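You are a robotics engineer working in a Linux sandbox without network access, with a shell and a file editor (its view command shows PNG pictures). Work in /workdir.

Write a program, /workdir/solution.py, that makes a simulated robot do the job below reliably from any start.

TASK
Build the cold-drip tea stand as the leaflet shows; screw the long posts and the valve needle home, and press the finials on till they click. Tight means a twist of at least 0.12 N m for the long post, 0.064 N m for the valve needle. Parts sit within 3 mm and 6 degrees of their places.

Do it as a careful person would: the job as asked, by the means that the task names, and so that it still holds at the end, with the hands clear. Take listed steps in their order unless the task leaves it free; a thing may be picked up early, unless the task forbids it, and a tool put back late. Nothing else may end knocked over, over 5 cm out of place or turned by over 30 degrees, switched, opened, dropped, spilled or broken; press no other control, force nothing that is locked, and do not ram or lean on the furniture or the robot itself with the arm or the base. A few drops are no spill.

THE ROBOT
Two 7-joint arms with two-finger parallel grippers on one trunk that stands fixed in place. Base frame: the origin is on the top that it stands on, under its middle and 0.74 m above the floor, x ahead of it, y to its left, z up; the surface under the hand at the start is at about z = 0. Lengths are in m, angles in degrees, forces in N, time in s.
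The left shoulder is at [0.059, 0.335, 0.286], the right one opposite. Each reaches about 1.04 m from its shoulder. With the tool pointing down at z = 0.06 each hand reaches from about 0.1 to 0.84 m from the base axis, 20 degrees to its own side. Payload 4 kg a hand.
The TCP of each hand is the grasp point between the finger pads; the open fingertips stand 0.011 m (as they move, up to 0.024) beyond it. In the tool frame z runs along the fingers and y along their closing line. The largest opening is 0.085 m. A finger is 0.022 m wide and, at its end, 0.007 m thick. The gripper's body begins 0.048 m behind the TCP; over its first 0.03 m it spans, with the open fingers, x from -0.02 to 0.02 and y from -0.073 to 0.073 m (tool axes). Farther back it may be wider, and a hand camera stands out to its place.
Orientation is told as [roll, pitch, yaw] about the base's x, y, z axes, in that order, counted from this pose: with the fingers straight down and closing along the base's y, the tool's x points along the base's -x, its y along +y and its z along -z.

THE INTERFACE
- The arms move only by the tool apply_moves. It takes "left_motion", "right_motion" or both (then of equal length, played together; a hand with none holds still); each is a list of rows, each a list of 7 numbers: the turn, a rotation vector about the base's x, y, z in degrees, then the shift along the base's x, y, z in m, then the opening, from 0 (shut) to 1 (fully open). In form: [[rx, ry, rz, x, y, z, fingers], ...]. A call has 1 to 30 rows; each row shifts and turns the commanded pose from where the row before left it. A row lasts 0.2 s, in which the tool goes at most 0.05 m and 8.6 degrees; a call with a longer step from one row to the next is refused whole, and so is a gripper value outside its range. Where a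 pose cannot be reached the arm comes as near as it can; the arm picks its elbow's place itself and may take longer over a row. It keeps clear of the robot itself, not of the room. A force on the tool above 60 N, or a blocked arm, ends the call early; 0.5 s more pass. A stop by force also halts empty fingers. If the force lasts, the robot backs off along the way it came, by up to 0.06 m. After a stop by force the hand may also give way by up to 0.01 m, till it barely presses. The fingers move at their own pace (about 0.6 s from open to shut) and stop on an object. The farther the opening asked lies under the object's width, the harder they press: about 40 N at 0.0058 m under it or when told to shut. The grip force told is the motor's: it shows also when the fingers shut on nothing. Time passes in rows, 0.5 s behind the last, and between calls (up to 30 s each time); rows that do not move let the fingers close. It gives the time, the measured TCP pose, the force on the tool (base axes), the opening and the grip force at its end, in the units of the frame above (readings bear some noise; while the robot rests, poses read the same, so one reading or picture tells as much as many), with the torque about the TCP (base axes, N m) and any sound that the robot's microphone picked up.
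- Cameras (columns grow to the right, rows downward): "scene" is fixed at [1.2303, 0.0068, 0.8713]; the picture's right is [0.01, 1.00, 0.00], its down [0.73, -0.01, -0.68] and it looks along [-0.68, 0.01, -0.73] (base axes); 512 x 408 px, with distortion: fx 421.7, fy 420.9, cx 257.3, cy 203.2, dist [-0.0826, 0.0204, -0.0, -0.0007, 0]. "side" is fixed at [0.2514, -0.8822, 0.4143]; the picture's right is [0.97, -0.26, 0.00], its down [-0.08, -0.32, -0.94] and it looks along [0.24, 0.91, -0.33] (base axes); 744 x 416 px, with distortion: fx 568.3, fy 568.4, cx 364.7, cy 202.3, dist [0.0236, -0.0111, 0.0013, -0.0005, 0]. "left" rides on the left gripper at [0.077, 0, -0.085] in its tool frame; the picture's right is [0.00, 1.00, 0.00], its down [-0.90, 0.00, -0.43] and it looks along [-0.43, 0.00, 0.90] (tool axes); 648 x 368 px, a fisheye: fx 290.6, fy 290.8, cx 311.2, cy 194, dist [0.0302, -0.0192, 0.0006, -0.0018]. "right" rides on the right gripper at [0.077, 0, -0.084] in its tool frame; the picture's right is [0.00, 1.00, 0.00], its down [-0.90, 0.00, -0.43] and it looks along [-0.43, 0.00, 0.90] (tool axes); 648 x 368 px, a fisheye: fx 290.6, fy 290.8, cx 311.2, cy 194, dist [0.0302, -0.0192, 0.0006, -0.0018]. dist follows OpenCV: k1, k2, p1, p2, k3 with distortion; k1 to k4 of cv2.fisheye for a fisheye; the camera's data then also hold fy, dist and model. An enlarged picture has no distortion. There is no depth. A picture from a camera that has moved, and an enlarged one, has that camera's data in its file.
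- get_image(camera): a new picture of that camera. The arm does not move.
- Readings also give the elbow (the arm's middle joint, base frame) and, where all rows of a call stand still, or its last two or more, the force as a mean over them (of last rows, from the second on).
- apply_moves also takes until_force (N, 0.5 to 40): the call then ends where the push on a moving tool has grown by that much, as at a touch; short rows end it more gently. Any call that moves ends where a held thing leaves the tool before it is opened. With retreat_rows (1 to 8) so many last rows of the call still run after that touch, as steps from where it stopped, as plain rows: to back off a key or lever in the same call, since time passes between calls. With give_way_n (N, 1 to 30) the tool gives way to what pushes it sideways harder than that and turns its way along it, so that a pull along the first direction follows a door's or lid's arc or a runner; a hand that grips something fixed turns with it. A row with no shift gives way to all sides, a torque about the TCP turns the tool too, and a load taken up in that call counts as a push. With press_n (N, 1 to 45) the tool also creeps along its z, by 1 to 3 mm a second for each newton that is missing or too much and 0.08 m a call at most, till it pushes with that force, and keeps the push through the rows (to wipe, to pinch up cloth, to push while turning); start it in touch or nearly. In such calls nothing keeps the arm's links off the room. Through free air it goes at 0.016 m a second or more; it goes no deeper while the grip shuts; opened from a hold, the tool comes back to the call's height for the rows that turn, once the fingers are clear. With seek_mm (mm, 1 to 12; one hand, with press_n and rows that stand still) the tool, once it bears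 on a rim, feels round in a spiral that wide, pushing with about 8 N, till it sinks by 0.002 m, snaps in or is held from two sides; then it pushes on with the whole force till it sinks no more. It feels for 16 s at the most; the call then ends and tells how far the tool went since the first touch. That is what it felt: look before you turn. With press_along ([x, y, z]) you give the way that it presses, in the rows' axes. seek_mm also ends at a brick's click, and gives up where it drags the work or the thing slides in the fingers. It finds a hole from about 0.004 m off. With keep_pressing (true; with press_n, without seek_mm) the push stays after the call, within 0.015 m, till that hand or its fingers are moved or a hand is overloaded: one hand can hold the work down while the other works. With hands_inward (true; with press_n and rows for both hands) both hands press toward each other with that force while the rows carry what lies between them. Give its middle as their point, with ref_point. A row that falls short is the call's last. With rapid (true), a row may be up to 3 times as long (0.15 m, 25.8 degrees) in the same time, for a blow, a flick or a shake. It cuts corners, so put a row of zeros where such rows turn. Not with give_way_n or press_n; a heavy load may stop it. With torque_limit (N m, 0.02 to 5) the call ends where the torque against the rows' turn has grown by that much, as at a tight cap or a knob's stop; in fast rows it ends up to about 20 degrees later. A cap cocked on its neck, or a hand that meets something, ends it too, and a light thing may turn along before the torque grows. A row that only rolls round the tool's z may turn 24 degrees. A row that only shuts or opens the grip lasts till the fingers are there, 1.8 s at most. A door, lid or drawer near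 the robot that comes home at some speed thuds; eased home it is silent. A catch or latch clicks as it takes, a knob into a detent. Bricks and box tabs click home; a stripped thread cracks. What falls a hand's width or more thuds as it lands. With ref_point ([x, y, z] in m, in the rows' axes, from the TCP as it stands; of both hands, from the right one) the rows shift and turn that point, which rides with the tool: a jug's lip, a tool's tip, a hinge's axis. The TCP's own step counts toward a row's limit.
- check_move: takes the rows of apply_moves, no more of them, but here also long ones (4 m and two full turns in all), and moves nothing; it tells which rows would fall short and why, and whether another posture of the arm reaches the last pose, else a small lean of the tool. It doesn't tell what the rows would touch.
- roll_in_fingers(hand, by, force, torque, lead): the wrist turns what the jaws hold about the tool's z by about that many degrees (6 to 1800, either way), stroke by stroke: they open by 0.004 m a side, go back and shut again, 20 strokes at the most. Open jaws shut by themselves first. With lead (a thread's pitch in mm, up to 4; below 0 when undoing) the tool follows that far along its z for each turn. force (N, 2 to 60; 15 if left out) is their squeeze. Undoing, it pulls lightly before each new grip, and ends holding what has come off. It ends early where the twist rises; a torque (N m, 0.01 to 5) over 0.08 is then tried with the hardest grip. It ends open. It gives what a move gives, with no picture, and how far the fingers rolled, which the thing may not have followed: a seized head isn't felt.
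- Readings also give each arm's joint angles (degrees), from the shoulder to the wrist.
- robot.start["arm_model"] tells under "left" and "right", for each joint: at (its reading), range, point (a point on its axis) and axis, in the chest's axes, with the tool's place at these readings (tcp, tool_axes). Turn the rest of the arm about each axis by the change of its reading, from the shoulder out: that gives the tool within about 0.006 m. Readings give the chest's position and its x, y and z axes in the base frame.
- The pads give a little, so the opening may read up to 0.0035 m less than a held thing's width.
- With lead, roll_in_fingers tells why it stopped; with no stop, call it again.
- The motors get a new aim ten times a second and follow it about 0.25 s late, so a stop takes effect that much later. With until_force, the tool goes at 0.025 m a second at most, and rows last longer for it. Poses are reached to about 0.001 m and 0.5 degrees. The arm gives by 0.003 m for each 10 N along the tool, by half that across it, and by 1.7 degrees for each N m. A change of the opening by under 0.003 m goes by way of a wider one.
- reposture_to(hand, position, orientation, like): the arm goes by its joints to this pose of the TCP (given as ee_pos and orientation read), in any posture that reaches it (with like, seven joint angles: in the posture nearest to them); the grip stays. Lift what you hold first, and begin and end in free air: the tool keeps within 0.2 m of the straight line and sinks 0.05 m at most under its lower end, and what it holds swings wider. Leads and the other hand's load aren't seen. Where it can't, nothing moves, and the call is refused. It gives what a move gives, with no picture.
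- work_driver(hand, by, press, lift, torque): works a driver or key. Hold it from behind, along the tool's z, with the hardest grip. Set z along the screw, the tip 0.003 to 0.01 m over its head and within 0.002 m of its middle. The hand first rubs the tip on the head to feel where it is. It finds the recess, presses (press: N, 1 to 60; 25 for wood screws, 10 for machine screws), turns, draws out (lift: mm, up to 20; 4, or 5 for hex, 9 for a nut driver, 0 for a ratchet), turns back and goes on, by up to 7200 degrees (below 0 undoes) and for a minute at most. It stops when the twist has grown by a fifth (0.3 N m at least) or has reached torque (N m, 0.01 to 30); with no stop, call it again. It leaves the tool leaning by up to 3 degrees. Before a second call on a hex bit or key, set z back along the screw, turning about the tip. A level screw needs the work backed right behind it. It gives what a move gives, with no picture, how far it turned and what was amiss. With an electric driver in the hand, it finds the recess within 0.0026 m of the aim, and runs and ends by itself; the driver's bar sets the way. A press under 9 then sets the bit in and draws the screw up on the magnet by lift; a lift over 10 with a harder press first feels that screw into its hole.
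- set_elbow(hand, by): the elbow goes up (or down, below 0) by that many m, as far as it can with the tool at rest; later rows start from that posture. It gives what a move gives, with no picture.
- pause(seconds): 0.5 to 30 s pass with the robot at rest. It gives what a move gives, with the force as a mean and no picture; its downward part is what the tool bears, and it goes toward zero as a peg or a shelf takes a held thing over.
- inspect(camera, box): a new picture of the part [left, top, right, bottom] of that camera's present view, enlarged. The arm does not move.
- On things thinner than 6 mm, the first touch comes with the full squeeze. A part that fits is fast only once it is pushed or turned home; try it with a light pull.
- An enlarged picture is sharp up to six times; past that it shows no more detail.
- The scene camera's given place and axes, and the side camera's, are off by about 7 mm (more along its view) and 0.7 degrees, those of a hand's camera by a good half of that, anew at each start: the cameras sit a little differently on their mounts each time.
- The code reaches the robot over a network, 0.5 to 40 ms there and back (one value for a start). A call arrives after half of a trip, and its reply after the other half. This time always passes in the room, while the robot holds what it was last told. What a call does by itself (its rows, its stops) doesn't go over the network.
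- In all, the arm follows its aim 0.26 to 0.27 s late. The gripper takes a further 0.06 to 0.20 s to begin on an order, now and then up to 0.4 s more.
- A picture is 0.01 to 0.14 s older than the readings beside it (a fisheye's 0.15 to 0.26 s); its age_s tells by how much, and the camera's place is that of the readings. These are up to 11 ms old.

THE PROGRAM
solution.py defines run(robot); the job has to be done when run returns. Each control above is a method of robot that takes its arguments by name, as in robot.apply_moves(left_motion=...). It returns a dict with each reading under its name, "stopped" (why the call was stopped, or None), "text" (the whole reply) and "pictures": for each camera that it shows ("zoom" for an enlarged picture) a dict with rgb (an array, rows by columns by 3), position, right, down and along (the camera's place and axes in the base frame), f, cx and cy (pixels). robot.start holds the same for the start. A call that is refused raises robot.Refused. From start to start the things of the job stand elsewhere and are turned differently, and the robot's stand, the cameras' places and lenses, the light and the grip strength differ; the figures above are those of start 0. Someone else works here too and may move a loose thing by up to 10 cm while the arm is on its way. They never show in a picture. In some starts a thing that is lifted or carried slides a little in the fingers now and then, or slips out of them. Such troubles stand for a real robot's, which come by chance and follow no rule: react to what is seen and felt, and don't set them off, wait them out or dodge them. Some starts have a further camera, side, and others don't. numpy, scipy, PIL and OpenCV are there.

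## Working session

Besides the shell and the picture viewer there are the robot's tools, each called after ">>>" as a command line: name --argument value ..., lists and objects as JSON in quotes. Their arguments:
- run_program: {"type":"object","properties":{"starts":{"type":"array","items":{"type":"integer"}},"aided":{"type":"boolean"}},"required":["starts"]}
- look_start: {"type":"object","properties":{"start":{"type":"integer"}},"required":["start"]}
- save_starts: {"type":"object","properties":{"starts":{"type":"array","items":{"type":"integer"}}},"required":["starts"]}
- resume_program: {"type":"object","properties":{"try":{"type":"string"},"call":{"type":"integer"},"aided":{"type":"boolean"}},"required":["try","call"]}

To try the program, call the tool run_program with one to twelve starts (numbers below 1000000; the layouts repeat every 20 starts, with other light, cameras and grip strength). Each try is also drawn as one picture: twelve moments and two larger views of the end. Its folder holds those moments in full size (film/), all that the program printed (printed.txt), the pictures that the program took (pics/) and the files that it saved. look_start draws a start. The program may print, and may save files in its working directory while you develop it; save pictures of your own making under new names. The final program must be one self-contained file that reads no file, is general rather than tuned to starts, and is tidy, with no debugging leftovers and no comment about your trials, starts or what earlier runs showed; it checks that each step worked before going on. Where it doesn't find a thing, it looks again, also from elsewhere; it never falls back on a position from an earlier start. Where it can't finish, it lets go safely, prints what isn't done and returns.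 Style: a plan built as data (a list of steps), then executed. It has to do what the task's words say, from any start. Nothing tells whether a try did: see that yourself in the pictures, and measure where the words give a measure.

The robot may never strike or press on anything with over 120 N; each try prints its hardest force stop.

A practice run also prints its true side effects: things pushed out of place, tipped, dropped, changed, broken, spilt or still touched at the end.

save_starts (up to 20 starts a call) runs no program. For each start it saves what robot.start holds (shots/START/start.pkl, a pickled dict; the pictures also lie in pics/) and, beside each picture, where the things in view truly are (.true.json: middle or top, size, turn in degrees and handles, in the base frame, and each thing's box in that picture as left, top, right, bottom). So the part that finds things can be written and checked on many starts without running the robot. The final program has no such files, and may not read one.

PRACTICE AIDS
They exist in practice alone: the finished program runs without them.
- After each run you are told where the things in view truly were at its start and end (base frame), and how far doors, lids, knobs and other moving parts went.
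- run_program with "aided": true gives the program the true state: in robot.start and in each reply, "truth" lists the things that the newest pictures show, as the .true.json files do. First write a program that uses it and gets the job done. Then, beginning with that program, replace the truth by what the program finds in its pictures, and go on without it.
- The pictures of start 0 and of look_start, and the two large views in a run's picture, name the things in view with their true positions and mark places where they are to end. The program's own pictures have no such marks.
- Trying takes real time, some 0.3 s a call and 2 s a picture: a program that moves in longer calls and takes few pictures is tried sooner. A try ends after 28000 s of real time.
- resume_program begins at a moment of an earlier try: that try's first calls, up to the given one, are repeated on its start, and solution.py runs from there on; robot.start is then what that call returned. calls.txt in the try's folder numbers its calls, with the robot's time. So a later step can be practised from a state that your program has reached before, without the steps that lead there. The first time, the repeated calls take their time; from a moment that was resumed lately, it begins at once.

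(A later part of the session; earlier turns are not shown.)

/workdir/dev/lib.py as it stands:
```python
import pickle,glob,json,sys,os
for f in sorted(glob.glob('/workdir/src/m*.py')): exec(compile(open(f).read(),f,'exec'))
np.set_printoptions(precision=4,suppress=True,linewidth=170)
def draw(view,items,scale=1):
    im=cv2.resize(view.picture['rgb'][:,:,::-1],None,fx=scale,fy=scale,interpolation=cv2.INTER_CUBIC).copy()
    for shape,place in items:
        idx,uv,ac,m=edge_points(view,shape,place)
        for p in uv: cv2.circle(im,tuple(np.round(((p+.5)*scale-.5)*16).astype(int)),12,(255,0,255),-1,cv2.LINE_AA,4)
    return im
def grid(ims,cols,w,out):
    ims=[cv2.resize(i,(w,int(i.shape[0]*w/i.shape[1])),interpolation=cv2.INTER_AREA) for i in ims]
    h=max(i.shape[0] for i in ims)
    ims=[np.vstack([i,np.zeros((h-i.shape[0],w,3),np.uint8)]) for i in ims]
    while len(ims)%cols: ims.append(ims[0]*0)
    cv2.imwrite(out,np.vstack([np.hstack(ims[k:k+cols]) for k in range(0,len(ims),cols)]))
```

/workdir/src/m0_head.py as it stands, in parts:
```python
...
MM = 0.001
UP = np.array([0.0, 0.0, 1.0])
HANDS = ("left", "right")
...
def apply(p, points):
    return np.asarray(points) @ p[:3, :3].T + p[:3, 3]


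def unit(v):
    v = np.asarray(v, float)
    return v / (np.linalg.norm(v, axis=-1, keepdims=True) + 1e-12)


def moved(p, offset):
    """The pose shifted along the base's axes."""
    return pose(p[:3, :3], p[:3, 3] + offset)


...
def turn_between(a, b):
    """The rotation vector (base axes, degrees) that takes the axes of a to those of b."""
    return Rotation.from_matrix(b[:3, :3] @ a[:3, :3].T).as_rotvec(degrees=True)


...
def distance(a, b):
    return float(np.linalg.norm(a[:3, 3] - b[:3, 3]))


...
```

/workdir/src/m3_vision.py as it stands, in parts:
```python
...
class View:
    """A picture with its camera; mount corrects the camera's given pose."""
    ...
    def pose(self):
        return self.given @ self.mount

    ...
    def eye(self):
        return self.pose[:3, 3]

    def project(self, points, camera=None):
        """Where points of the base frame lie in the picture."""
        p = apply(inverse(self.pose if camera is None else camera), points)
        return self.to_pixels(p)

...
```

```bash
cd /workdir; sed -n 1,26p runs/010_start0/log.txt | cut -c1-330; echo ...; grep -n -A6 "^  plinth" runs/010_start0/log.txt | cut -c1-260 | head -8;  grep -E "inhand|ERR" runs/010_start0/log.txt | cut -c1-200 | head -30
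```

```text
2 go l t 2.3 [0.4488, 0.4496, 0.3485] [-0.2, 0.1, 60.2] F [1.2, -0.4, -0.6] T [0.05, 0.01, 0.0] w 0.085 0.1 q7 133.5  
3 go r t 4.3 [0.2493, -0.0818, 0.2007] [0.1, -0.1, -45.0] F [0.4, 0.2, -0.4] T [0.0, 0.03, -0.02] w 0.0423 0.1 q7 78.9  
4 go r t 5.5 [0.2503, -0.0826, 0.0914] [-0.1, -0.1, -45.0] F [-0.5, -1.0, 0.1] T [0.03, 0.0, 0.04] w 0.0423 0.0 q7 72.0  
5 grip r t 6.8 [0.2507, -0.0815, 0.0916] [0.0, -0.1, -45.0] F [-0.8, -0.4, -0.5] T [-0.03, -0.01, -0.02] w 0.022 40.2 q7 71.8  
6 go r t 8.2 [0.2511, -0.0817, 0.2324] [0.1, -0.1, -45.0] F [0.7, 0.7, -1.2] T [-0.01, 0.08, 0.01] w 0.022 39.8 q7 79.9  
7 go r t 10.4 [0.5357, 0.1054, 0.2291] [-0.2, 0.0, -45.0] F [-0.4, 0.2, -0.9] T [-0.01, 0.0, -0.02] w 0.022 39.9 q7 89.0  
8 go r t 11.6 [0.5383, 0.1067, 0.1258] [0.1, 0.3, -45.0] F [-0.3, 0.0, 0.0] T [0.02, -0.03, -0.03] w 0.022 39.8 q7 88.9  
9 touch r t 13.4 [0.538, 0.106, 0.1161] [0.0, 0.3, -45.0] F [0.1, -0.8, -1.8] T [0.0, 0.02, 0.01] w 0.022 39.7 q7 88.8 stopped in row 5 (right hand): the force on the tool changed by as much as was asked; the commanded  
10 seek r t 16.1 [0.5379, 0.1058, 0.1114] [-0.2, 0.3, -44.9] F [0.2, -0.1, 0.0] T [0.06, -0.01, -0.02] w 0.022 39.7 q7 88.7 stopped in row 2 (right hand): it sank and bears again, or is held from two sides; the commanded pos ['the right tool went since the first touch: [-0.0004, -0.0002, -0.0051]']
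11 roll r t 79.8 [0.5382, 0.1065, 0.1086] [0.1, -0.8, 44.8] F [0.2, 0.1, 0.4] T [0.02, 0.0, 0.02] w 0.0326 0.0 q7 -163.4  ['fingers rolled: 990.0', 'strokes: 6']
12 grip r t 81.0 [0.5381, 0.1065, 0.1085] [0.1, -0.7, 44.8] F [-0.1, -0.1, 0.6] T [0.02, -0.01, 0.01] w 0.0403 0.1 q7 -163.4  
13 go r t 82.1 [0.5378, 0.1059, 0.2085] [0.0, -0.8, 44.7] F [0.5, 0.4, -0.2] T [-0.01, -0.02, 0.0] w 0.0403 0.2 q7 -166.3  
14 go r t 85.3 [0.2, -0.1293, 0.1989] [0.1, 0.1, -44.8] F [0.5, -0.1, -0.2] T [0.03, 0.0, 0.0] w 0.0421 0.1 q7 -175.3  
15 go r t 86.5 [0.2014, -0.1343, 0.0915] [-0.3, 0.2, -44.8] F [-0.6, -0.4, 0.5] T [0.02, 0.0, 0.01] w 0.0421 0.1 q7 -173.2  
16 grip r t 87.8 [0.2022, -0.1337, 0.0921] [0.2, 0.2, -45.2] F [1.4, 2.7, 0.1] T [0.15, -0.12, 0.01] w 0.022 39.9 q7 -173.5  
17 go r t 89.2 [0.2021, -0.1344, 0.2208] [-0.3, 0.2, -45.2] F [0.3, -0.1, -0.4] T [0.0, 0.01, -0.04] w 0.022 39.7 q7 -175.8  ['right hand out of reach, approached as far as the arm can: row 4 (row 4: joint 6, 7 at its end (1 is at the shoulder); short by 0.012 m and 0.0 degrees)']
18 go r t 89.9 [0.2059, -0.1335, 0.2209] [-0.3, 0.1, -44.7] F [-0.5, -0.1, -0.8] T [0.02, -0.02, -0.02] w 0.022 40.3 q7 -175.5  ['right hand out of reach, approached as far as the arm can: row 1 (row 1: joint 6, 7 at its end (1 is at the shoulder); short by 0.04 m and 0.0 degrees)']
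19 go r t 90.7 [0.2132, -0.131, 0.2172] [0.5, 0.1, -44.7] F [0.1, 0.5, -0.6] T [-0.02, 0.0, 0.01] w 0.022 39.6 q7 -175.4  ['right hand out of reach, approached as far as the arm can: row 1 (row 1: joint 6, 7 at its end (1 is at the shoulder); short by 0.031 m and 0.0 degrees)']
20 touch r t 92.4 [0.2136, -0.1309, 0.202] [0.4, 0.1, -44.7] F [-0.8, -0.2, -1.3] T [-0.02, 0.01, 0.01] w 0.022 40.0 q7 -174.9  
21 seek r t 105.0 [0.2135, -0.1302, 0.1216] [0.5, 0.1, -44.7] F [-0.2, 0.3, -1.0] T [-0.01, 0.0, 0.0] w 0.022 39.8 q7 -172.8  
22 roll r t 107.1 [0.2135, -0.1302, 0.1216] [0.5, 0.1, -44.7] F [-0.4, -0.1, 0.1] T [-0.02, -0.04, 0.0] w 0.022 39.8 q7 -172.8 the wrist has no room to roll ['fingers rolled: 0.0', 'strokes: 0']
23 grip r t 108.4 [0.2135, -0.1302, 0.1216] [0.5, 0.1, -44.7] F [0.1, -0.7, -0.2] T [-0.01, 0.01, 0.02] w 0.0404 0.0 q7 -172.8  
24 go r t 109.7 [0.2132, -0.1315, 0.2219] [0.5, 0.1, -44.7] F [0.4, 0.8, -0.7] T [-0.02, -0.02, 0.01] w 0.0404 0.1 q7 -175.6  
  truth [('stand plinth', [0.484, 0.053, 0.024], 45.0, 0), ('short post', [0.173, -0.102, 0.054], 109.0, 0), ('short post', [0.419, 0.131, 0.054], 158.0, 0), ('long post', [0.278, -0.138, 0.021], 78.0, 90), ('long post', [0.538, 0.106, 0.087], 135.0, 0)]
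26 go r t 110.5 [0.2132, -0.1315, 0.2216] [0.4, 0.1, -44.7] F [-0.7, 0.0, -0.3] T [0.01, 0.03, 0.04] w 0.0404 0.2 q7 -175.6  ['right hand out of reach, approached as far as the arm can: row 1 (row 1: joint 6, 7 at its end (1 is at the shoulder); short by 0.042 m and 0.0 degrees)']
27 still r t 111.3 [0.2132, -0.1315, 0.2217] [0.5, 0.1, -44.7] F [-0.7, 0.7, 0.0] T [-0.02, 0.01, -0.01] w 0.0404 0.1 q7 -175.6  
...
27:  plinth [484.97490129  52.00550642   9.99999973] 45.712040587318455 0.4532642066478729
28-29 go r t 113.7 [0.3499, -0.4001, 0.3507] [0.0, 0.4, -44.6] F [0.2, 0.0, 0.3] T [-0.01, -0.01, 0.02] w 0.0404 0.1 q7 -158.5  
29-30 go l t 117.0 [0.449, 0.0174, 0.2992] [-0.1, 0.1, 45.2] F [0.7, 0.0, -0.2] T [-0.01, -0.02, 0.0] w 0.085 0.0 q7 84.7  
30-31 still l t 118.5 [0.449, 0.0174, 0.2992] [-0.1, 0.1, 45.2] F [0.3, -0.8, 0.7] T [-0.01, 0.04, 0.03] w 0.085 0.0 q7 84.7  
31:  plinth [484.0544248   52.25039065   9.99999983] 44.69030278581921 0.850427508354187
32-33 go l t 119.6 [0.449, 0.0174, 0.2992] [-0.1, 0.1, 45.2] F [-1.0, 0.8, -0.3] T [-0.01, -0.01, 0.0] w 0.0804 0.0 q7 84.7  
33-34 go l t 122.0 [0.8023, 0.0938, 0.1555] [-0.1, -15.0, -0.1] F [0.0, 0.0, 0.4] T [0.02, -0.01, -0.01] w 0.0804 0.0 q7 154.3  
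34-35 go l t 123.3 [0.8037, 0.0937, 0.0501] [0.0, -15.2, 0.0] F [-0.2, -0.1, 0.3] T [0.01, -0.05, 0.0] w 0.0804 0.0 q7 149.6  
  inhand coaster [-0.54681578 -0.7532977  -0.21463776] [ 0.67027342  0.54335935 -0.16279967] 0.9664545655250549 rel [ 5.43529819 -0.79548331 24.57964152]
  ERR coaster [-0.1437294   0.37462615  0.24969902]
  inhand beaker [-2.74162959 -0.73730288  0.15818445] [ 0.18211489 -0.65534961 -0.02576866] 0.16918279230594635 rel [ 20.51748462  -1.26089182 223.63406591]
  ERR beaker [ -29.16569496 -227.8017586   -31.251769  ]
  inhand shelf [ 0.03199158 -0.08800746 -0.1499435 ] [ 0.02062888  0.01057456 -0.00166801] 0.060638874769210815 rel [ 85.28265631  -0.52775384 235.39685374]
  ERR shelf [  45.89243134 -292.73400949 -121.81116054]
  inhand dripper [ 1.23572828 -0.68799991 -1.54376464] [-0.06386137 -0.12618297 -0.01333845] 0.9043183326721191 rel [ 1.16464834 -0.60073349 48.75628152]
  ERR dripper [ 0.26646746 -0.57240003 -4.05168125]
  inhand strainer [ 0.33760893 -1.25028635 -1.00640549] [ 0.7150655   0.18828534 -0.20101444] 0.9164128303527832 rel [15.48525275 -1.55388096 56.63853063]
  ERR strainer [-0.14196098  0.35611148 -3.83535604]
  inhand spreader [-2.93075968 -0.02005838 -0.90908798] [ 0.06300281 -0.411466   -0.00569751] 0.7425841093063354 rel [-7.16720655 -0.64834119 32.24658557]
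  ERR spreader [-0.16993041  0.11362581 -4.42771895]
  inhand short post [1.11022302e-13 5.55111512e-14 1.11022302e-13] [-6.66147053e-17 -3.33081369e-17  1.96425008e-15] 0.0 rel [182.87501597  -0.45377915 265.84884536]
  ERR short post [-277.86211384 -145.209999   -134.48226789]
  inhand short post [-2.77555756e-14  4.16333634e-14  0.00000000e+00] [9.93923338e-17 0.00000000e+00 2.02667181e-15] 0.0 rel [200.32165878  -1.47462053 275.69543012]
  ERR short post [-187.15744133  -38.80346967 -127.39554254]
  inhand shelf [ 0.37408543 -0.59115499  0.34609642] [0.0292125  0.10326768 0.36010512] 0.20914164185523987 rel [-68.99035755  -1.31345684 288.21139507]
  ERR shelf [-160.08577081 -198.9193014  -202.96586105]
  inhand finial [ 1.11022302e-13 -2.77555756e-14  0.00000000e+00] [3.97987229e-16 1.04473465e-18 1.67783440e-15] 0.0 rel [100.02253468  -1.66000942 291.00864075]
  ERR finial [-213.20792732 -225.7060399  -204.61356933]
  ERR [-211.70792732 -225.5060399  -227.31356933]
  ERR [-209.10792732 -224.5060399  -263.41356933]
  ERR [-207.20792732 -224.1060399  -298.71356933]
  inhand finial [-2.77555756e-14  2.77555756e-14  0.00000000e+00] [-1.00765133e-18  1.97777016e-16  1.59035008e-15] 0.0 rel [174.80710525  -1.90401047 260.27235755]
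  ERR finial [-167.85848772  -64.67263436 -200.50304755]
  inhand tank [ 0.7207246  -0.60720813 -1.54940239] [-0.10152131 -0.0809896  -0.02307124] 0.8516625165939331 rel [ 1.51958408 -0.97372504 67.45408937]
  ERR tank [ 0.36714263 -0.80824063 -3.6519171 ]
  inhand needle [3.28908828 0.24421434 0.22752269] [-0.13587591  1.48061363  0.02380762] 0.8494623899459839 rel [17.59311133 -0.4867174  83.585864  ]
  ERR needle [ 0.61301128  0.31465313 -4.87980607]
```

```bash
cd /workdir; awk '{print}' runs/010_start20/log.txt | sed -E 's/ F \[[^]]*\] T \[[^]]*\]//; s/ q7.*//; s/ r t [0-9.]+//' | sed -n '2,42p' | sed -E 's/ w .*//' | paste - - | cut -c1-200; grep -A1 " mat " runs/010_start20/log.txt | grep still | cut -c1-130; sed -E 's/ q7 [-0-9.]+//' runs/010_start60/log.txt | cut -c1-170 | tail -16
```

```text
3 go [0.5017, -0.0994, 0.2513] [-0.3, -0.1, -45.1]	4 still [0.5017, -0.0996, 0.2514] [-0.1, -0.1, -44.9]
5 still [0.5017, -0.0996, 0.2514] [-0.1, -0.1, -44.9]	6 still [0.5017, -0.0997, 0.2514] [-0.1, -0.1, -44.9]
7 [0.0003, 0, 0] [0.5017, -0.0996, 0.2514] [-0.1, -0.1, -44.9]	8 [0.0003, 0, 0] [0.5017, -0.0996, 0.2514] [-0.1, -0.1, -44.9]
9 [0.0003, 0, 0] [0.5017, -0.0996, 0.2514] [-0.1, -0.1, -44.9]	10 [0.0003, 0, 0] [0.5017, -0.0996, 0.2514] [-0.1, -0.1, -44.9]
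11 [0.0003, 0, 0] [0.5019, -0.1005, 0.2514] [-0.1, -0.1, -44.9]	12 [-0.0003, 0, 0] [0.5013, -0.1003, 0.2506] [-0.1, -0.1, -44.9]
13 [-0.0003, 0, 0] [0.5014, -0.1003, 0.2506] [-0.1, -0.1, -44.9]	14 [-0.0003, 0, 0] [0.4999, -0.1007, 0.2508] [-0.1, -0.1, -44.9]
15 [-0.0003, 0, 0] [0.4999, -0.1006, 0.2507] [-0.1, -0.1, -44.9]	16 [-0.0003, 0, 0] [0.4999, -0.1006, 0.2507] [-0.1, -0.1, -44.9]
17 [0, 0.0003, 0] [0.5002, -0.0997, 0.2506] [-0.1, -0.1, -44.9]	18 [0, 0.0003, 0] [0.5002, -0.0998, 0.2505] [-0.2, -0.1, -44.9]
19 [0, 0.0003, 0] [0.4999, -0.0987, 0.2506] [-0.1, -0.1, -44.9]	20 [0, 0.0003, 0] [0.4999, -0.0988, 0.2506] [-0.2, -0.1, -44.9]
21 [0, 0.0003, 0] [0.4999, -0.0988, 0.2506] [-0.1, -0.1, -44.9]	22 [0, -0.0003, 0] [0.4999, -0.0988, 0.2506] [-0.1, -0.1, -44.9]
23 [0, -0.0003, 0] [0.4999, -0.0988, 0.2506] [-0.1, -0.1, -44.9]	24 [0, -0.0003, 0] [0.5001, -0.1001, 0.2504] [-0.2, -0.1, -44.9]
25 [0, -0.0003, 0] [0.5, -0.1, 0.2505] [-0.1, -0.1, -44.9]	26 [0, -0.0003, 0] [0.5001, -0.1, 0.2505] [-0.1, -0.1, -44.9]
27 [0, 0, -0.002] [0.4999, -0.1, 0.2483] [-0.2, -0.1, -44.9]	28 [0, 0, -0.002] [0.5002, -0.0998, 0.2466] [-0.2, -0.1, -44.9]
29 [0, 0, -0.002] [0.5001, -0.0997, 0.2439] [-0.2, -0.1, -44.9]	30 [0, 0, -0.002] [0.5003, -0.0997, 0.2427] [-0.1, -0.1, -44.9]
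31 [0, 0, -0.002] [0.5002, -0.0996, 0.2401] [-0.2, -0.1, -44.9]	32 [0, 0, 0.002] [0.5003, -0.0998, 0.2426] [-0.1, -0.1, -44.9]
33 [0, 0, 0.002] [0.4999, -0.0998, 0.2441] [-0.2, -0.1, -44.9]	34 [0, 0, 0.002] [0.5001, -0.0999, 0.246] [-0.2, -0.1, -44.9]
35 [0, 0, 0.002] [0.5001, -0.1, 0.2484] [-0.1, -0.1, -44.9]	36 [0, 0, 0.002] [0.5, -0.0999, 0.2503] [-0.1, -0.1, -44.9]
37 down [0.5001, -0.0997, 0.2307] [-0.2, -0.1, -44.9]	38 still [0.5001, -0.0998, 0.231] [-0.1, -0.1, -44.9]
39 down [0.4995, -0.0999, 0.2105] [-0.2, -0.1, -44.9]	40 still [0.4996, -0.0998, 0.2109] [-0.1, -0.1, -44.9]
41 down [0.5, -0.1002, 0.1894] [-0.2, -0.1, -44.9]	42 still [0.5001, -0.1002, 0.1899] [-0.1, -0.1, -44.9]
43 up [0.5003, -0.1005, 0.2105] [-0.1, -0.1, -44.9]	
49 still r t 50.5 [0.6798, -0.0412, 0.0211] [-0.1, -0.1, -44.9] F [-0.2, 0.0, 0.4] T [0.01, -0.01, -0.01] w 0.0853 0.1 q7 95.7  
54 still r t 59.1 [0.681, -0.0383, 0.0265] [0.2, 0.2, -45.3] F [-0.5, 1.4, 0.7] T [-0.02, -0.01, -0.01] w 0.0705 0.4 q7 95.9  
59 still r t 67.4 [0.6808, -0.0389, 0.0298] [0.0, -0.2, -44.8] F [-0.8, 0.1, 0.4] T [-0.03, -0.01, 0.03] w 0.0563 0.2 q7 96.3  
64 still r t 75.3 [0.679, -0.0392, 0.034] [-0.3, 0.0, -45.3] F [0.3, 0.1, 0.8] T [-0.01, -0.01, -0.02] w 0.0221 0.1 q7 96.2  
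69 still r t 83.2 [0.6809, -0.043, 0.0339] [0.1, -0.2, -44.7] F [0.5, 0.1, -0.5] T [-0.01, -0.02, -0.03] w 0.0002 31.0 q7 96.7  
4 go r t 5.4 [0.4829, 0.0531, 0.0491] [0.0, -0.2, -45.4] F [-0.3, -0.6, 0.6] T [0.04, -0.01, 0.02] w 0.0851 0.0  
5 grip r t 6.8 [0.4826, 0.0528, 0.0488] [0.0, -0.2, -45.4] F [-0.9, 0.8, 0.2] T [-0.02, 0.02, 0.01] w 0.0782 0.1  
6 go r t 8.7 [0.4834, 0.0524, 0.0395] [0.0, -0.2, -45.4] F [-0.2, 0.2, 0.7] T [0.01, 0.01, 0.02] w 0.0783 0.2 stopped in row 7 (right hand): the force on the tool changed
7 go r t 9.4 [0.4836, 0.0523, 0.0428] [0.0, -0.2, -45.4] F [-0.8, -0.3, 0.6] T [0.02, -0.02, 0.03] w 0.0783 0.1  
8 grip r t 10.8 [0.4842, 0.0531, 0.0431] [0.2, -0.2, -45.4] F [3.5, 0.6, 0.5] T [-0.55, 0.6, 0.0] w 0.0683 24.0  
9 still r t 12.0 [0.4841, 0.0531, 0.0432] [0.3, -0.2, -45.4] F [3.0, 1.1, 0.5] T [-0.1, 0.09, 0.0] w 0.0683 23.8  
11 go r t 13.8 [0.4828, 0.0526, 0.0724] [0.1, -0.2, -45.4] F [-0.7, 0.4, -12.3] T [0.01, 0.0, -0.01] w 0.0683 24.3  
12 still r t 14.9 [0.4828, 0.0527, 0.0722] [0.1, -0.2, -45.4] F [0.2, -0.3, -12.2] T [0.05, 0.03, 0.0] w 0.0683 23.4  
  truth [('stand plinth', [0.483, 0.053, 0.052], 45.0, 0)]
15 go r t 16.4 [0.4509, 0.0003, 0.0758] [0.0, 0.0, -70.0] F [-0.4, 0.0, -12.0] T [0.01, 0.04, -0.01] w 0.0683 23.7  
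16 still r t 17.6 [0.4506, 0.0005, 0.0755] [-0.1, 0.0, -69.9] F [-0.2, -0.6, -11.4] T [-0.02, 0.0, -0.01] w 0.0683 23.1  
  truth [('stand plinth', [0.451, 0.0, 0.056], 21.0, 0)]
18 go r t 20.3 [0.4502, 0.0007, 0.0435] [0.0, 0.0, -70.0] F [0.8, 0.0, -10.8] T [0.07, -0.04, -0.02] w 0.0683 23.3 stopped in row 11 (right hand): the force on the tool c
19 grip r t 21.5 [0.4505, 0.0009, 0.0439] [0.0, 0.0, -69.9] F [0.7, -0.4, -0.3] T [0.02, 0.01, 0.0] w 0.0852 0.1  
20 go r t 22.8 [0.4512, 0.0006, 0.144] [0.0, 0.0, -70.0] F [-0.2, -0.7, -1.1] T [0.01, 0.0, -0.01] w 0.0852 0.1  
  truth [('stand plinth', [0.45, 0.0, 0.024], 21.0, 0)]
```

```bash
cd /workdir
python3 - <<'E'
exec(open('/workdir/dev/lib.py').read())
L=pickle.load(open('runs/010_start20/log.pkl','rb'))
ims=[]
for z in [L[i] for i in (0,2,5)]:
    v=View(z); T=z['tool']['right']; im=cv2.resize(z['rgb'][:,:,::-1],None,fx=2,fy=2,interpolation=cv2.INTER_CUBIC).copy()
    ax=0 if len(ims)==0 else 1
    for a in range(-100,141,20):
        for zz in range(-200,41,20):
            p=np.zeros(3); p[ax]=a*MM; p[2]=zz*MM
            uv=v.project(apply(T,p))*2+.5
            cv2.circle(im,tuple(uv.astype(int)),4 if a==0 or zz==0 else 2,(0,0,255) if a==0 or zz==0 else (0,255,255),-1)
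    ims.append(im[:,im.shape[1]//2-330:im.shape[1]//2+330])
grid(ims,3,660,'pics/a.png')
L=pickle.load(open('runs/010_start40/log.pkl','rb'))
ims=[]
for z in L:
    im=z['rgb'][:,:,::-1]; h,w=im.shape[:2]; im=im[:,(w-h)//2:(w+h)//2]; ims.append(im)
grid(ims[0:12:2]+ims[1:12:2],6,325,'pics/b.png')
E
```

```text
(no output)
```

View /workdir/pics/a.png

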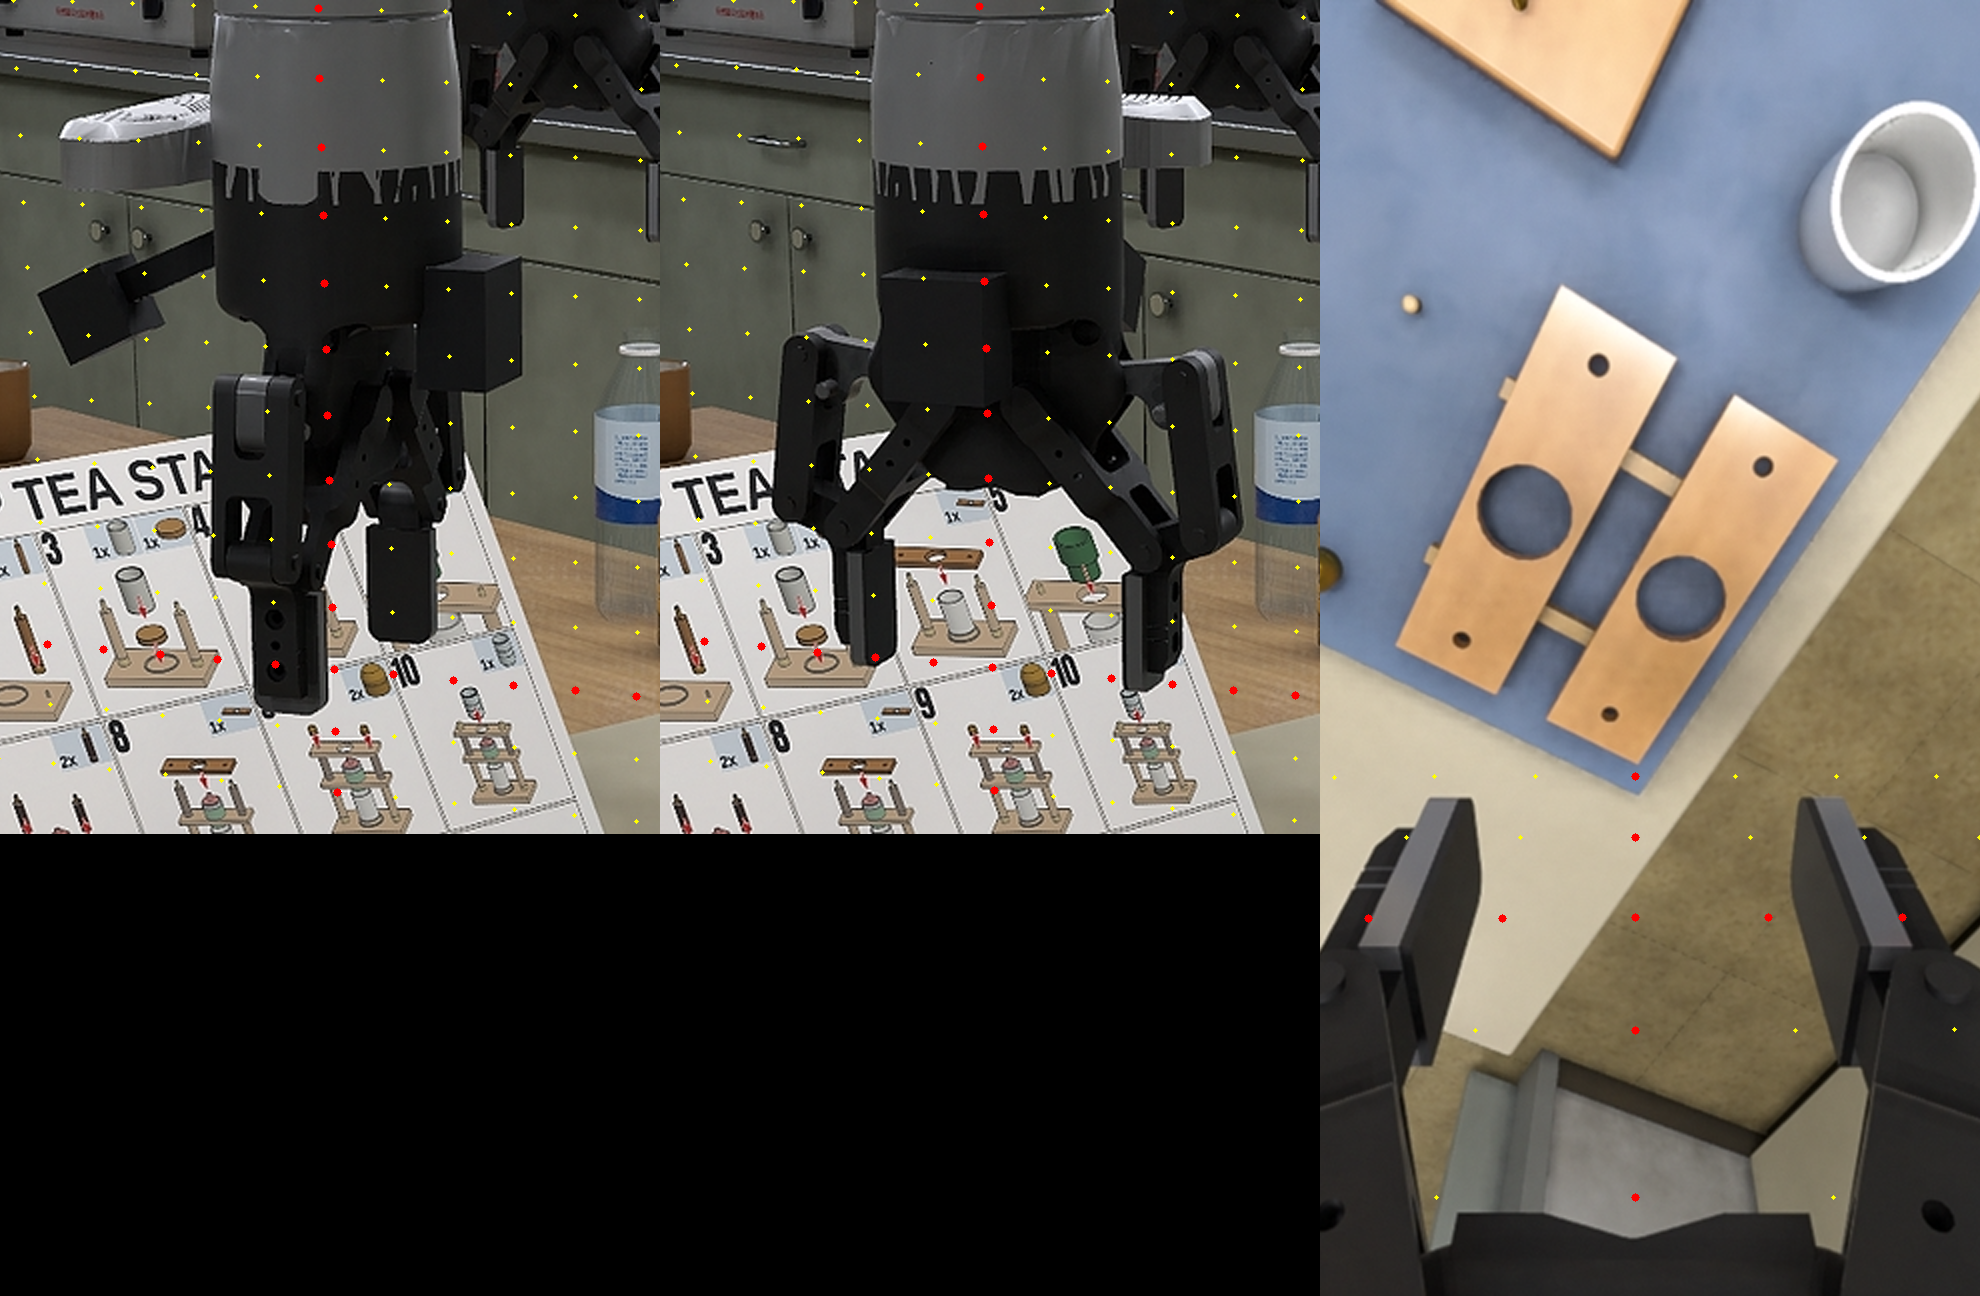

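View /workdir/pics/b.png

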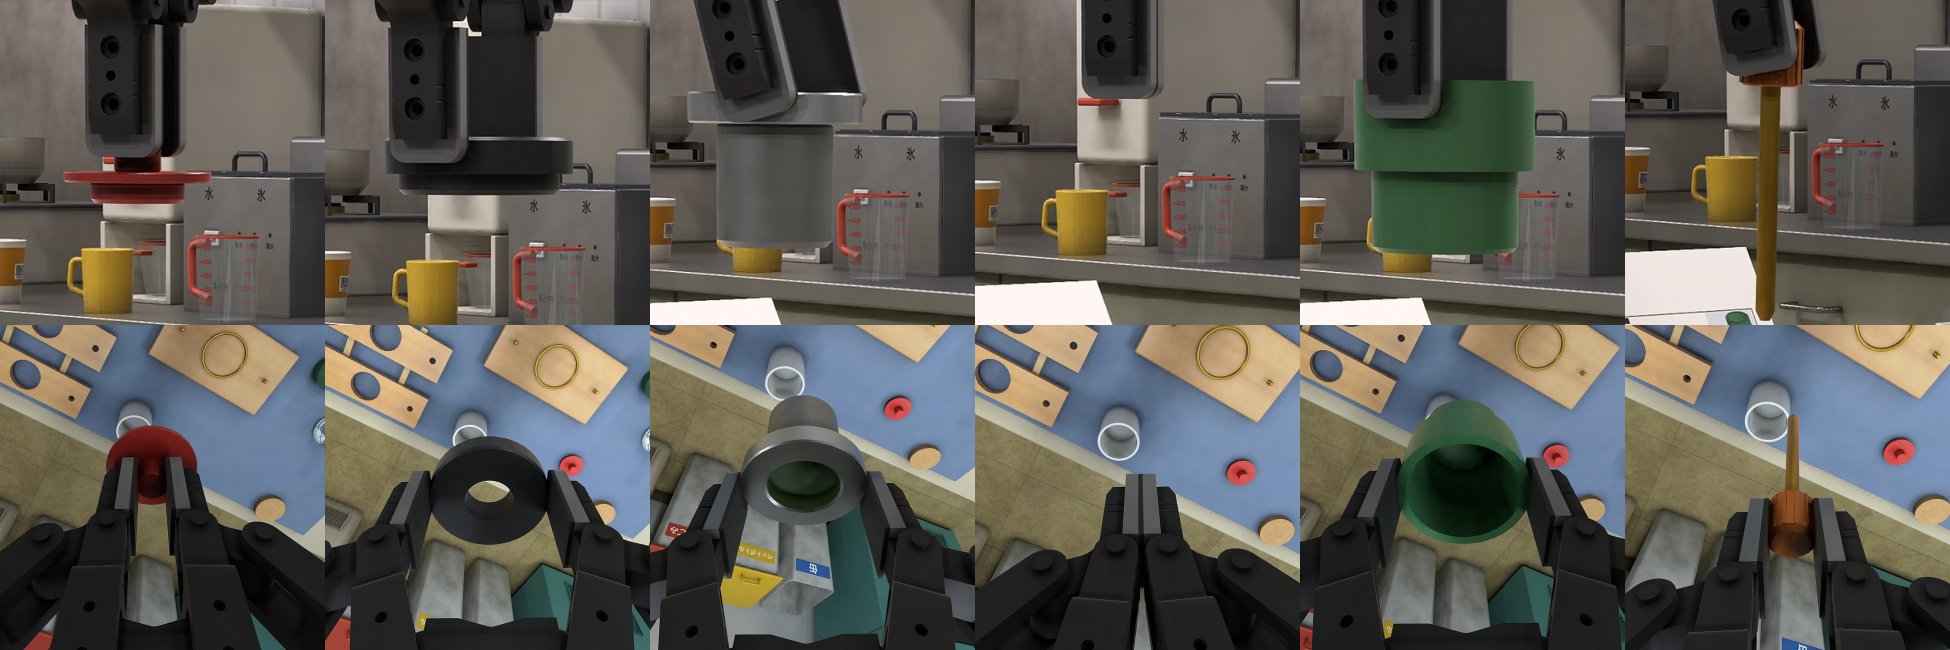

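```bash
cd /workdir
cat > src/m5_arm.py <<'E'
# ---------------------------------------------------------------- arms

DOWN = pose(np.diag([-1.0, 1.0, -1.0]))
WIDEST = 0.085


class Kinematics:
    """One arm's joints, to foresee how it follows a path of its tool."""

    def __init__(self, start, hand):
        model = start["arm_model"][hand]
        chest = pose(np.array(start["chest axes"]).T, start["chest position"])
        self.zero = np.radians(model["at"])
        self.limits = np.radians(model["range"])
        self.points = apply(chest, model["point"])
        self.axes = unit(np.array(model["axis"]) @ chest[:3, :3].T)
        self.tool = chest @ pose(Rotation.from_matrix(np.array(model["tool_axes"]).T).as_matrix(), model["tcp"])
        self.twists = np.zeros((7, 4, 4))
        self.twists[:, :3, :3] = np.cross(np.eye(3), self.axes[:, None])
        self.twists[:, :3, 3] = np.cross(self.points, self.axes)
        self.squares = self.twists @ self.twists

    def forward(self, joints):
        """The tool's pose, and a point on and the direction of each joint's axis."""
        q = (joints - self.zero)[:, None, None]
        links = np.eye(4) + np.sin(q) * self.twists + (1 - np.cos(q)) * self.squares
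        for k in range(1, 7):
            links[k] = links[k - 1] @ links[k]
        points = np.einsum("kij,kj->ki", links[:, :3, :3], self.points) + links[:, :3, 3]
        return links[6] @ self.tool, points, np.einsum("kij,kj->ki", links[:, :3, :3], self.axes)

    def step(self, joints, goal):
        """The least change of the joints towards goal, and how far off the tool was."""
        tool, points, axes = self.forward(joints)
        spin = goal[:3, :3] @ tool[:3, :3].T
        error = np.r_[goal[:3, 3] - tool[:3, 3], 0.15 * (spin - spin.T)[[2, 0, 1], [1, 2, 0]]]
        slopes = np.c_[np.cross(axes, tool[:3, 3] - points), 0.3 * axes].T
        return slopes.T @ np.linalg.solve(slopes @ slopes.T + 1e-4 * np.eye(6), error), np.linalg.norm(error)
E
cat > dev/t1.py <<'E'
exec(open('/workdir/dev/lib.py').read())
log=pickle.load(open('runs/007_start0/log.pkl','rb')); st=pickle.load(open('shots/0/start.pkl','rb'))
for h in HANDS:
    K=Kinematics(st,h); L=[z for z in log if z['hand']==h]
    T=lambda z:moved(pose(Rotation.from_euler('xyz',z['rpy'],degrees=True).as_matrix())@DOWN,z['tcp'])
    for a,b in list(zip(L,L[1:]))[::2]:
        q=np.radians(a['q']); A,Bp=T(a),T(b); w=turn_between(A,Bp)
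        for s in np.linspace(0,1,30):
            g=pose(Rotation.from_rotvec(w*s,degrees=True).as_matrix()@A[:3,:3],A[:3,3]+s*(Bp[:3,3]-A[:3,3]))
            for k in range(2): q=q+K.step(q,g)[0]
        t,p,ax=K.forward(np.radians(b['q']))
        S,E,W=p[1],p[3],p[5]; n=unit(W-S); e=unit((E-S)-n*((E-S)@n)); u=unit(UP-n*n[2])
        print(h[0],np.round(b['q']),np.round(np.degrees(q)-b['q']),'fkerr',round(distance(t,Bp)*1000,1),'swivel',round(np.degrees(np.arctan2(np.cross(u,e)@n,u@e))))
E
python3 dev/t1.py
```

```text
l [ 10.  36. -27.  76.   6.  74. 101.] [ 0. -0.  0.  0. -0. -0.  0.] fkerr 0.6 swivel -18
l [ 24.  17.  -7. 104.  -3.  44.  16.] [ 0.  0.  0. -0. -0.  0.  0.] fkerr 0.4 swivel -3
l [ 43.  21.   7.  86.   4.  66. -37.] [ 0.  0.  0. -0. -0.  0.  0.] fkerr 0.5 swivel 3
l [32. 33. -4. 66.  2. 82. 10.] [ 0.  0.  1. -0. -0.  0.  0.] fkerr 0.2 swivel -3
l [  8.  51. -35.  53.  10.  93. 126.] [ 0. -0.  0.  0.  0. -0. -0.] fkerr 0.3 swivel -29
l [36. 44.  7. 60. 14. 80. 76.] [ 0.  0.  1. -0. -0. -0.  0.] fkerr 0.9 swivel 4
l [  7.  48. -25.  49.  25.  79. 133.] [  6.  -2.  18.   0. -14.  -2.   7.] fkerr 0.4 swivel -21
l [ 42.  25.   9. 120.  87.  26.  57.] [-6. -0. -8. -0.  1.  3. -0.] fkerr 0.2 swivel 3
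l [ 16.  60. -16.  32.  33.  90.  86.] [-0.  0. -1.  0.  1.  0. -0.] fkerr 0.2 swivel -16
l [ -3.  71.  54.   2. -57. 117. 164.] [ -2.  -0. -85.   3.  83.  -3.  -3.] fkerr 0.1 swivel 28
l [ 82.  62.  82. 116. -51.  29. 157.] [-0. -0. -0. -0.  0.  0. -0.] fkerr 0.3 swivel 64
l [ 52.  71.  73.  18. -46. 107.  81.] [-0. -0. -3. -0.  3. -0. -0.] fkerr 1.1 swivel 69
l [ 20.  41.  19.  66. -18.  88. 158.] [ 16.   7.  36.   1. -21.   8.  15.] fkerr 0.8 swivel 13
l [84. 48. 45. 84.  8. 72. 69.] [-0.  0. -0. -0.  0.  0.  0.] fkerr 0.5 swivel 32
l [ 36.  73.  29.   2.  -7. 101. 100.] [ 0. -1. -3.  2.  3. -1.  0.] fkerr 0.5 swivel 2
r [ 20.  44. -31.  62.  11.  78.  89.] [ 0. -0.  0.  0.  0. -0. -0.] fkerr 0.2 swivel 24
r [35. 25. -9. 93.  4. 48.  0.] [ 0.  0.  0. -0. -0.  0.  0.] fkerr 0.7 swivel 5
r [ 56.  38.  16.  57.   1.  85. -89.] [-0.  0.  0. -0. -0.  0.  0.] fkerr 0.5 swivel -10
r [ 46.  46. -18.  50.  22.  91.  59.] [-0. -0. -0.  0.  0.  0. -0.] fkerr 0.5 swivel 15
r [ 16.  54. -16.  32.   7. 108. 154.] [-0. -0.  0.  0. -0. -0.  0.] fkerr 0.4 swivel 16
r [ 69.  11.   9. 135.  72.  34.  58.] [-4.  0. -4. -0.  1.  1. -0.] fkerr 0.8 swivel -2
r [ 24.  10.   1. 105.  -0.  65.  97.] [ 1. -0.  1. -0. -0.  0.  0.] fkerr 0.3 swivel 0
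r [ 55.  -8.   0. 116.   2.  62. -10.] [ 1. -0.  1.  0.  0. -0. -0.] fkerr 0.5 swivel 0
r [ 27.  18.  26. 104. -29.  84. -35.] [ 1.  0.  1.  0. -0.  0.  0.] fkerr 0.6 swivel -9
r [ 40.   9.  17. 110.  -7.  70. -20.] [ 1.  0.  1. -0. -0.  0.  0.] fkerr 0.7 swivel -3
r [ 62.  37.   5.  59.   7.  82. -78.] [-1.  0. -1. -0.  1.  0. -0.] fkerr 0.9 swivel -3
r [ 27.  24.   4.  96. -37.  58. -84.] [ 0. -0.  0. -0. -0.  0.  0.] fkerr 0.6 swivel -1
```

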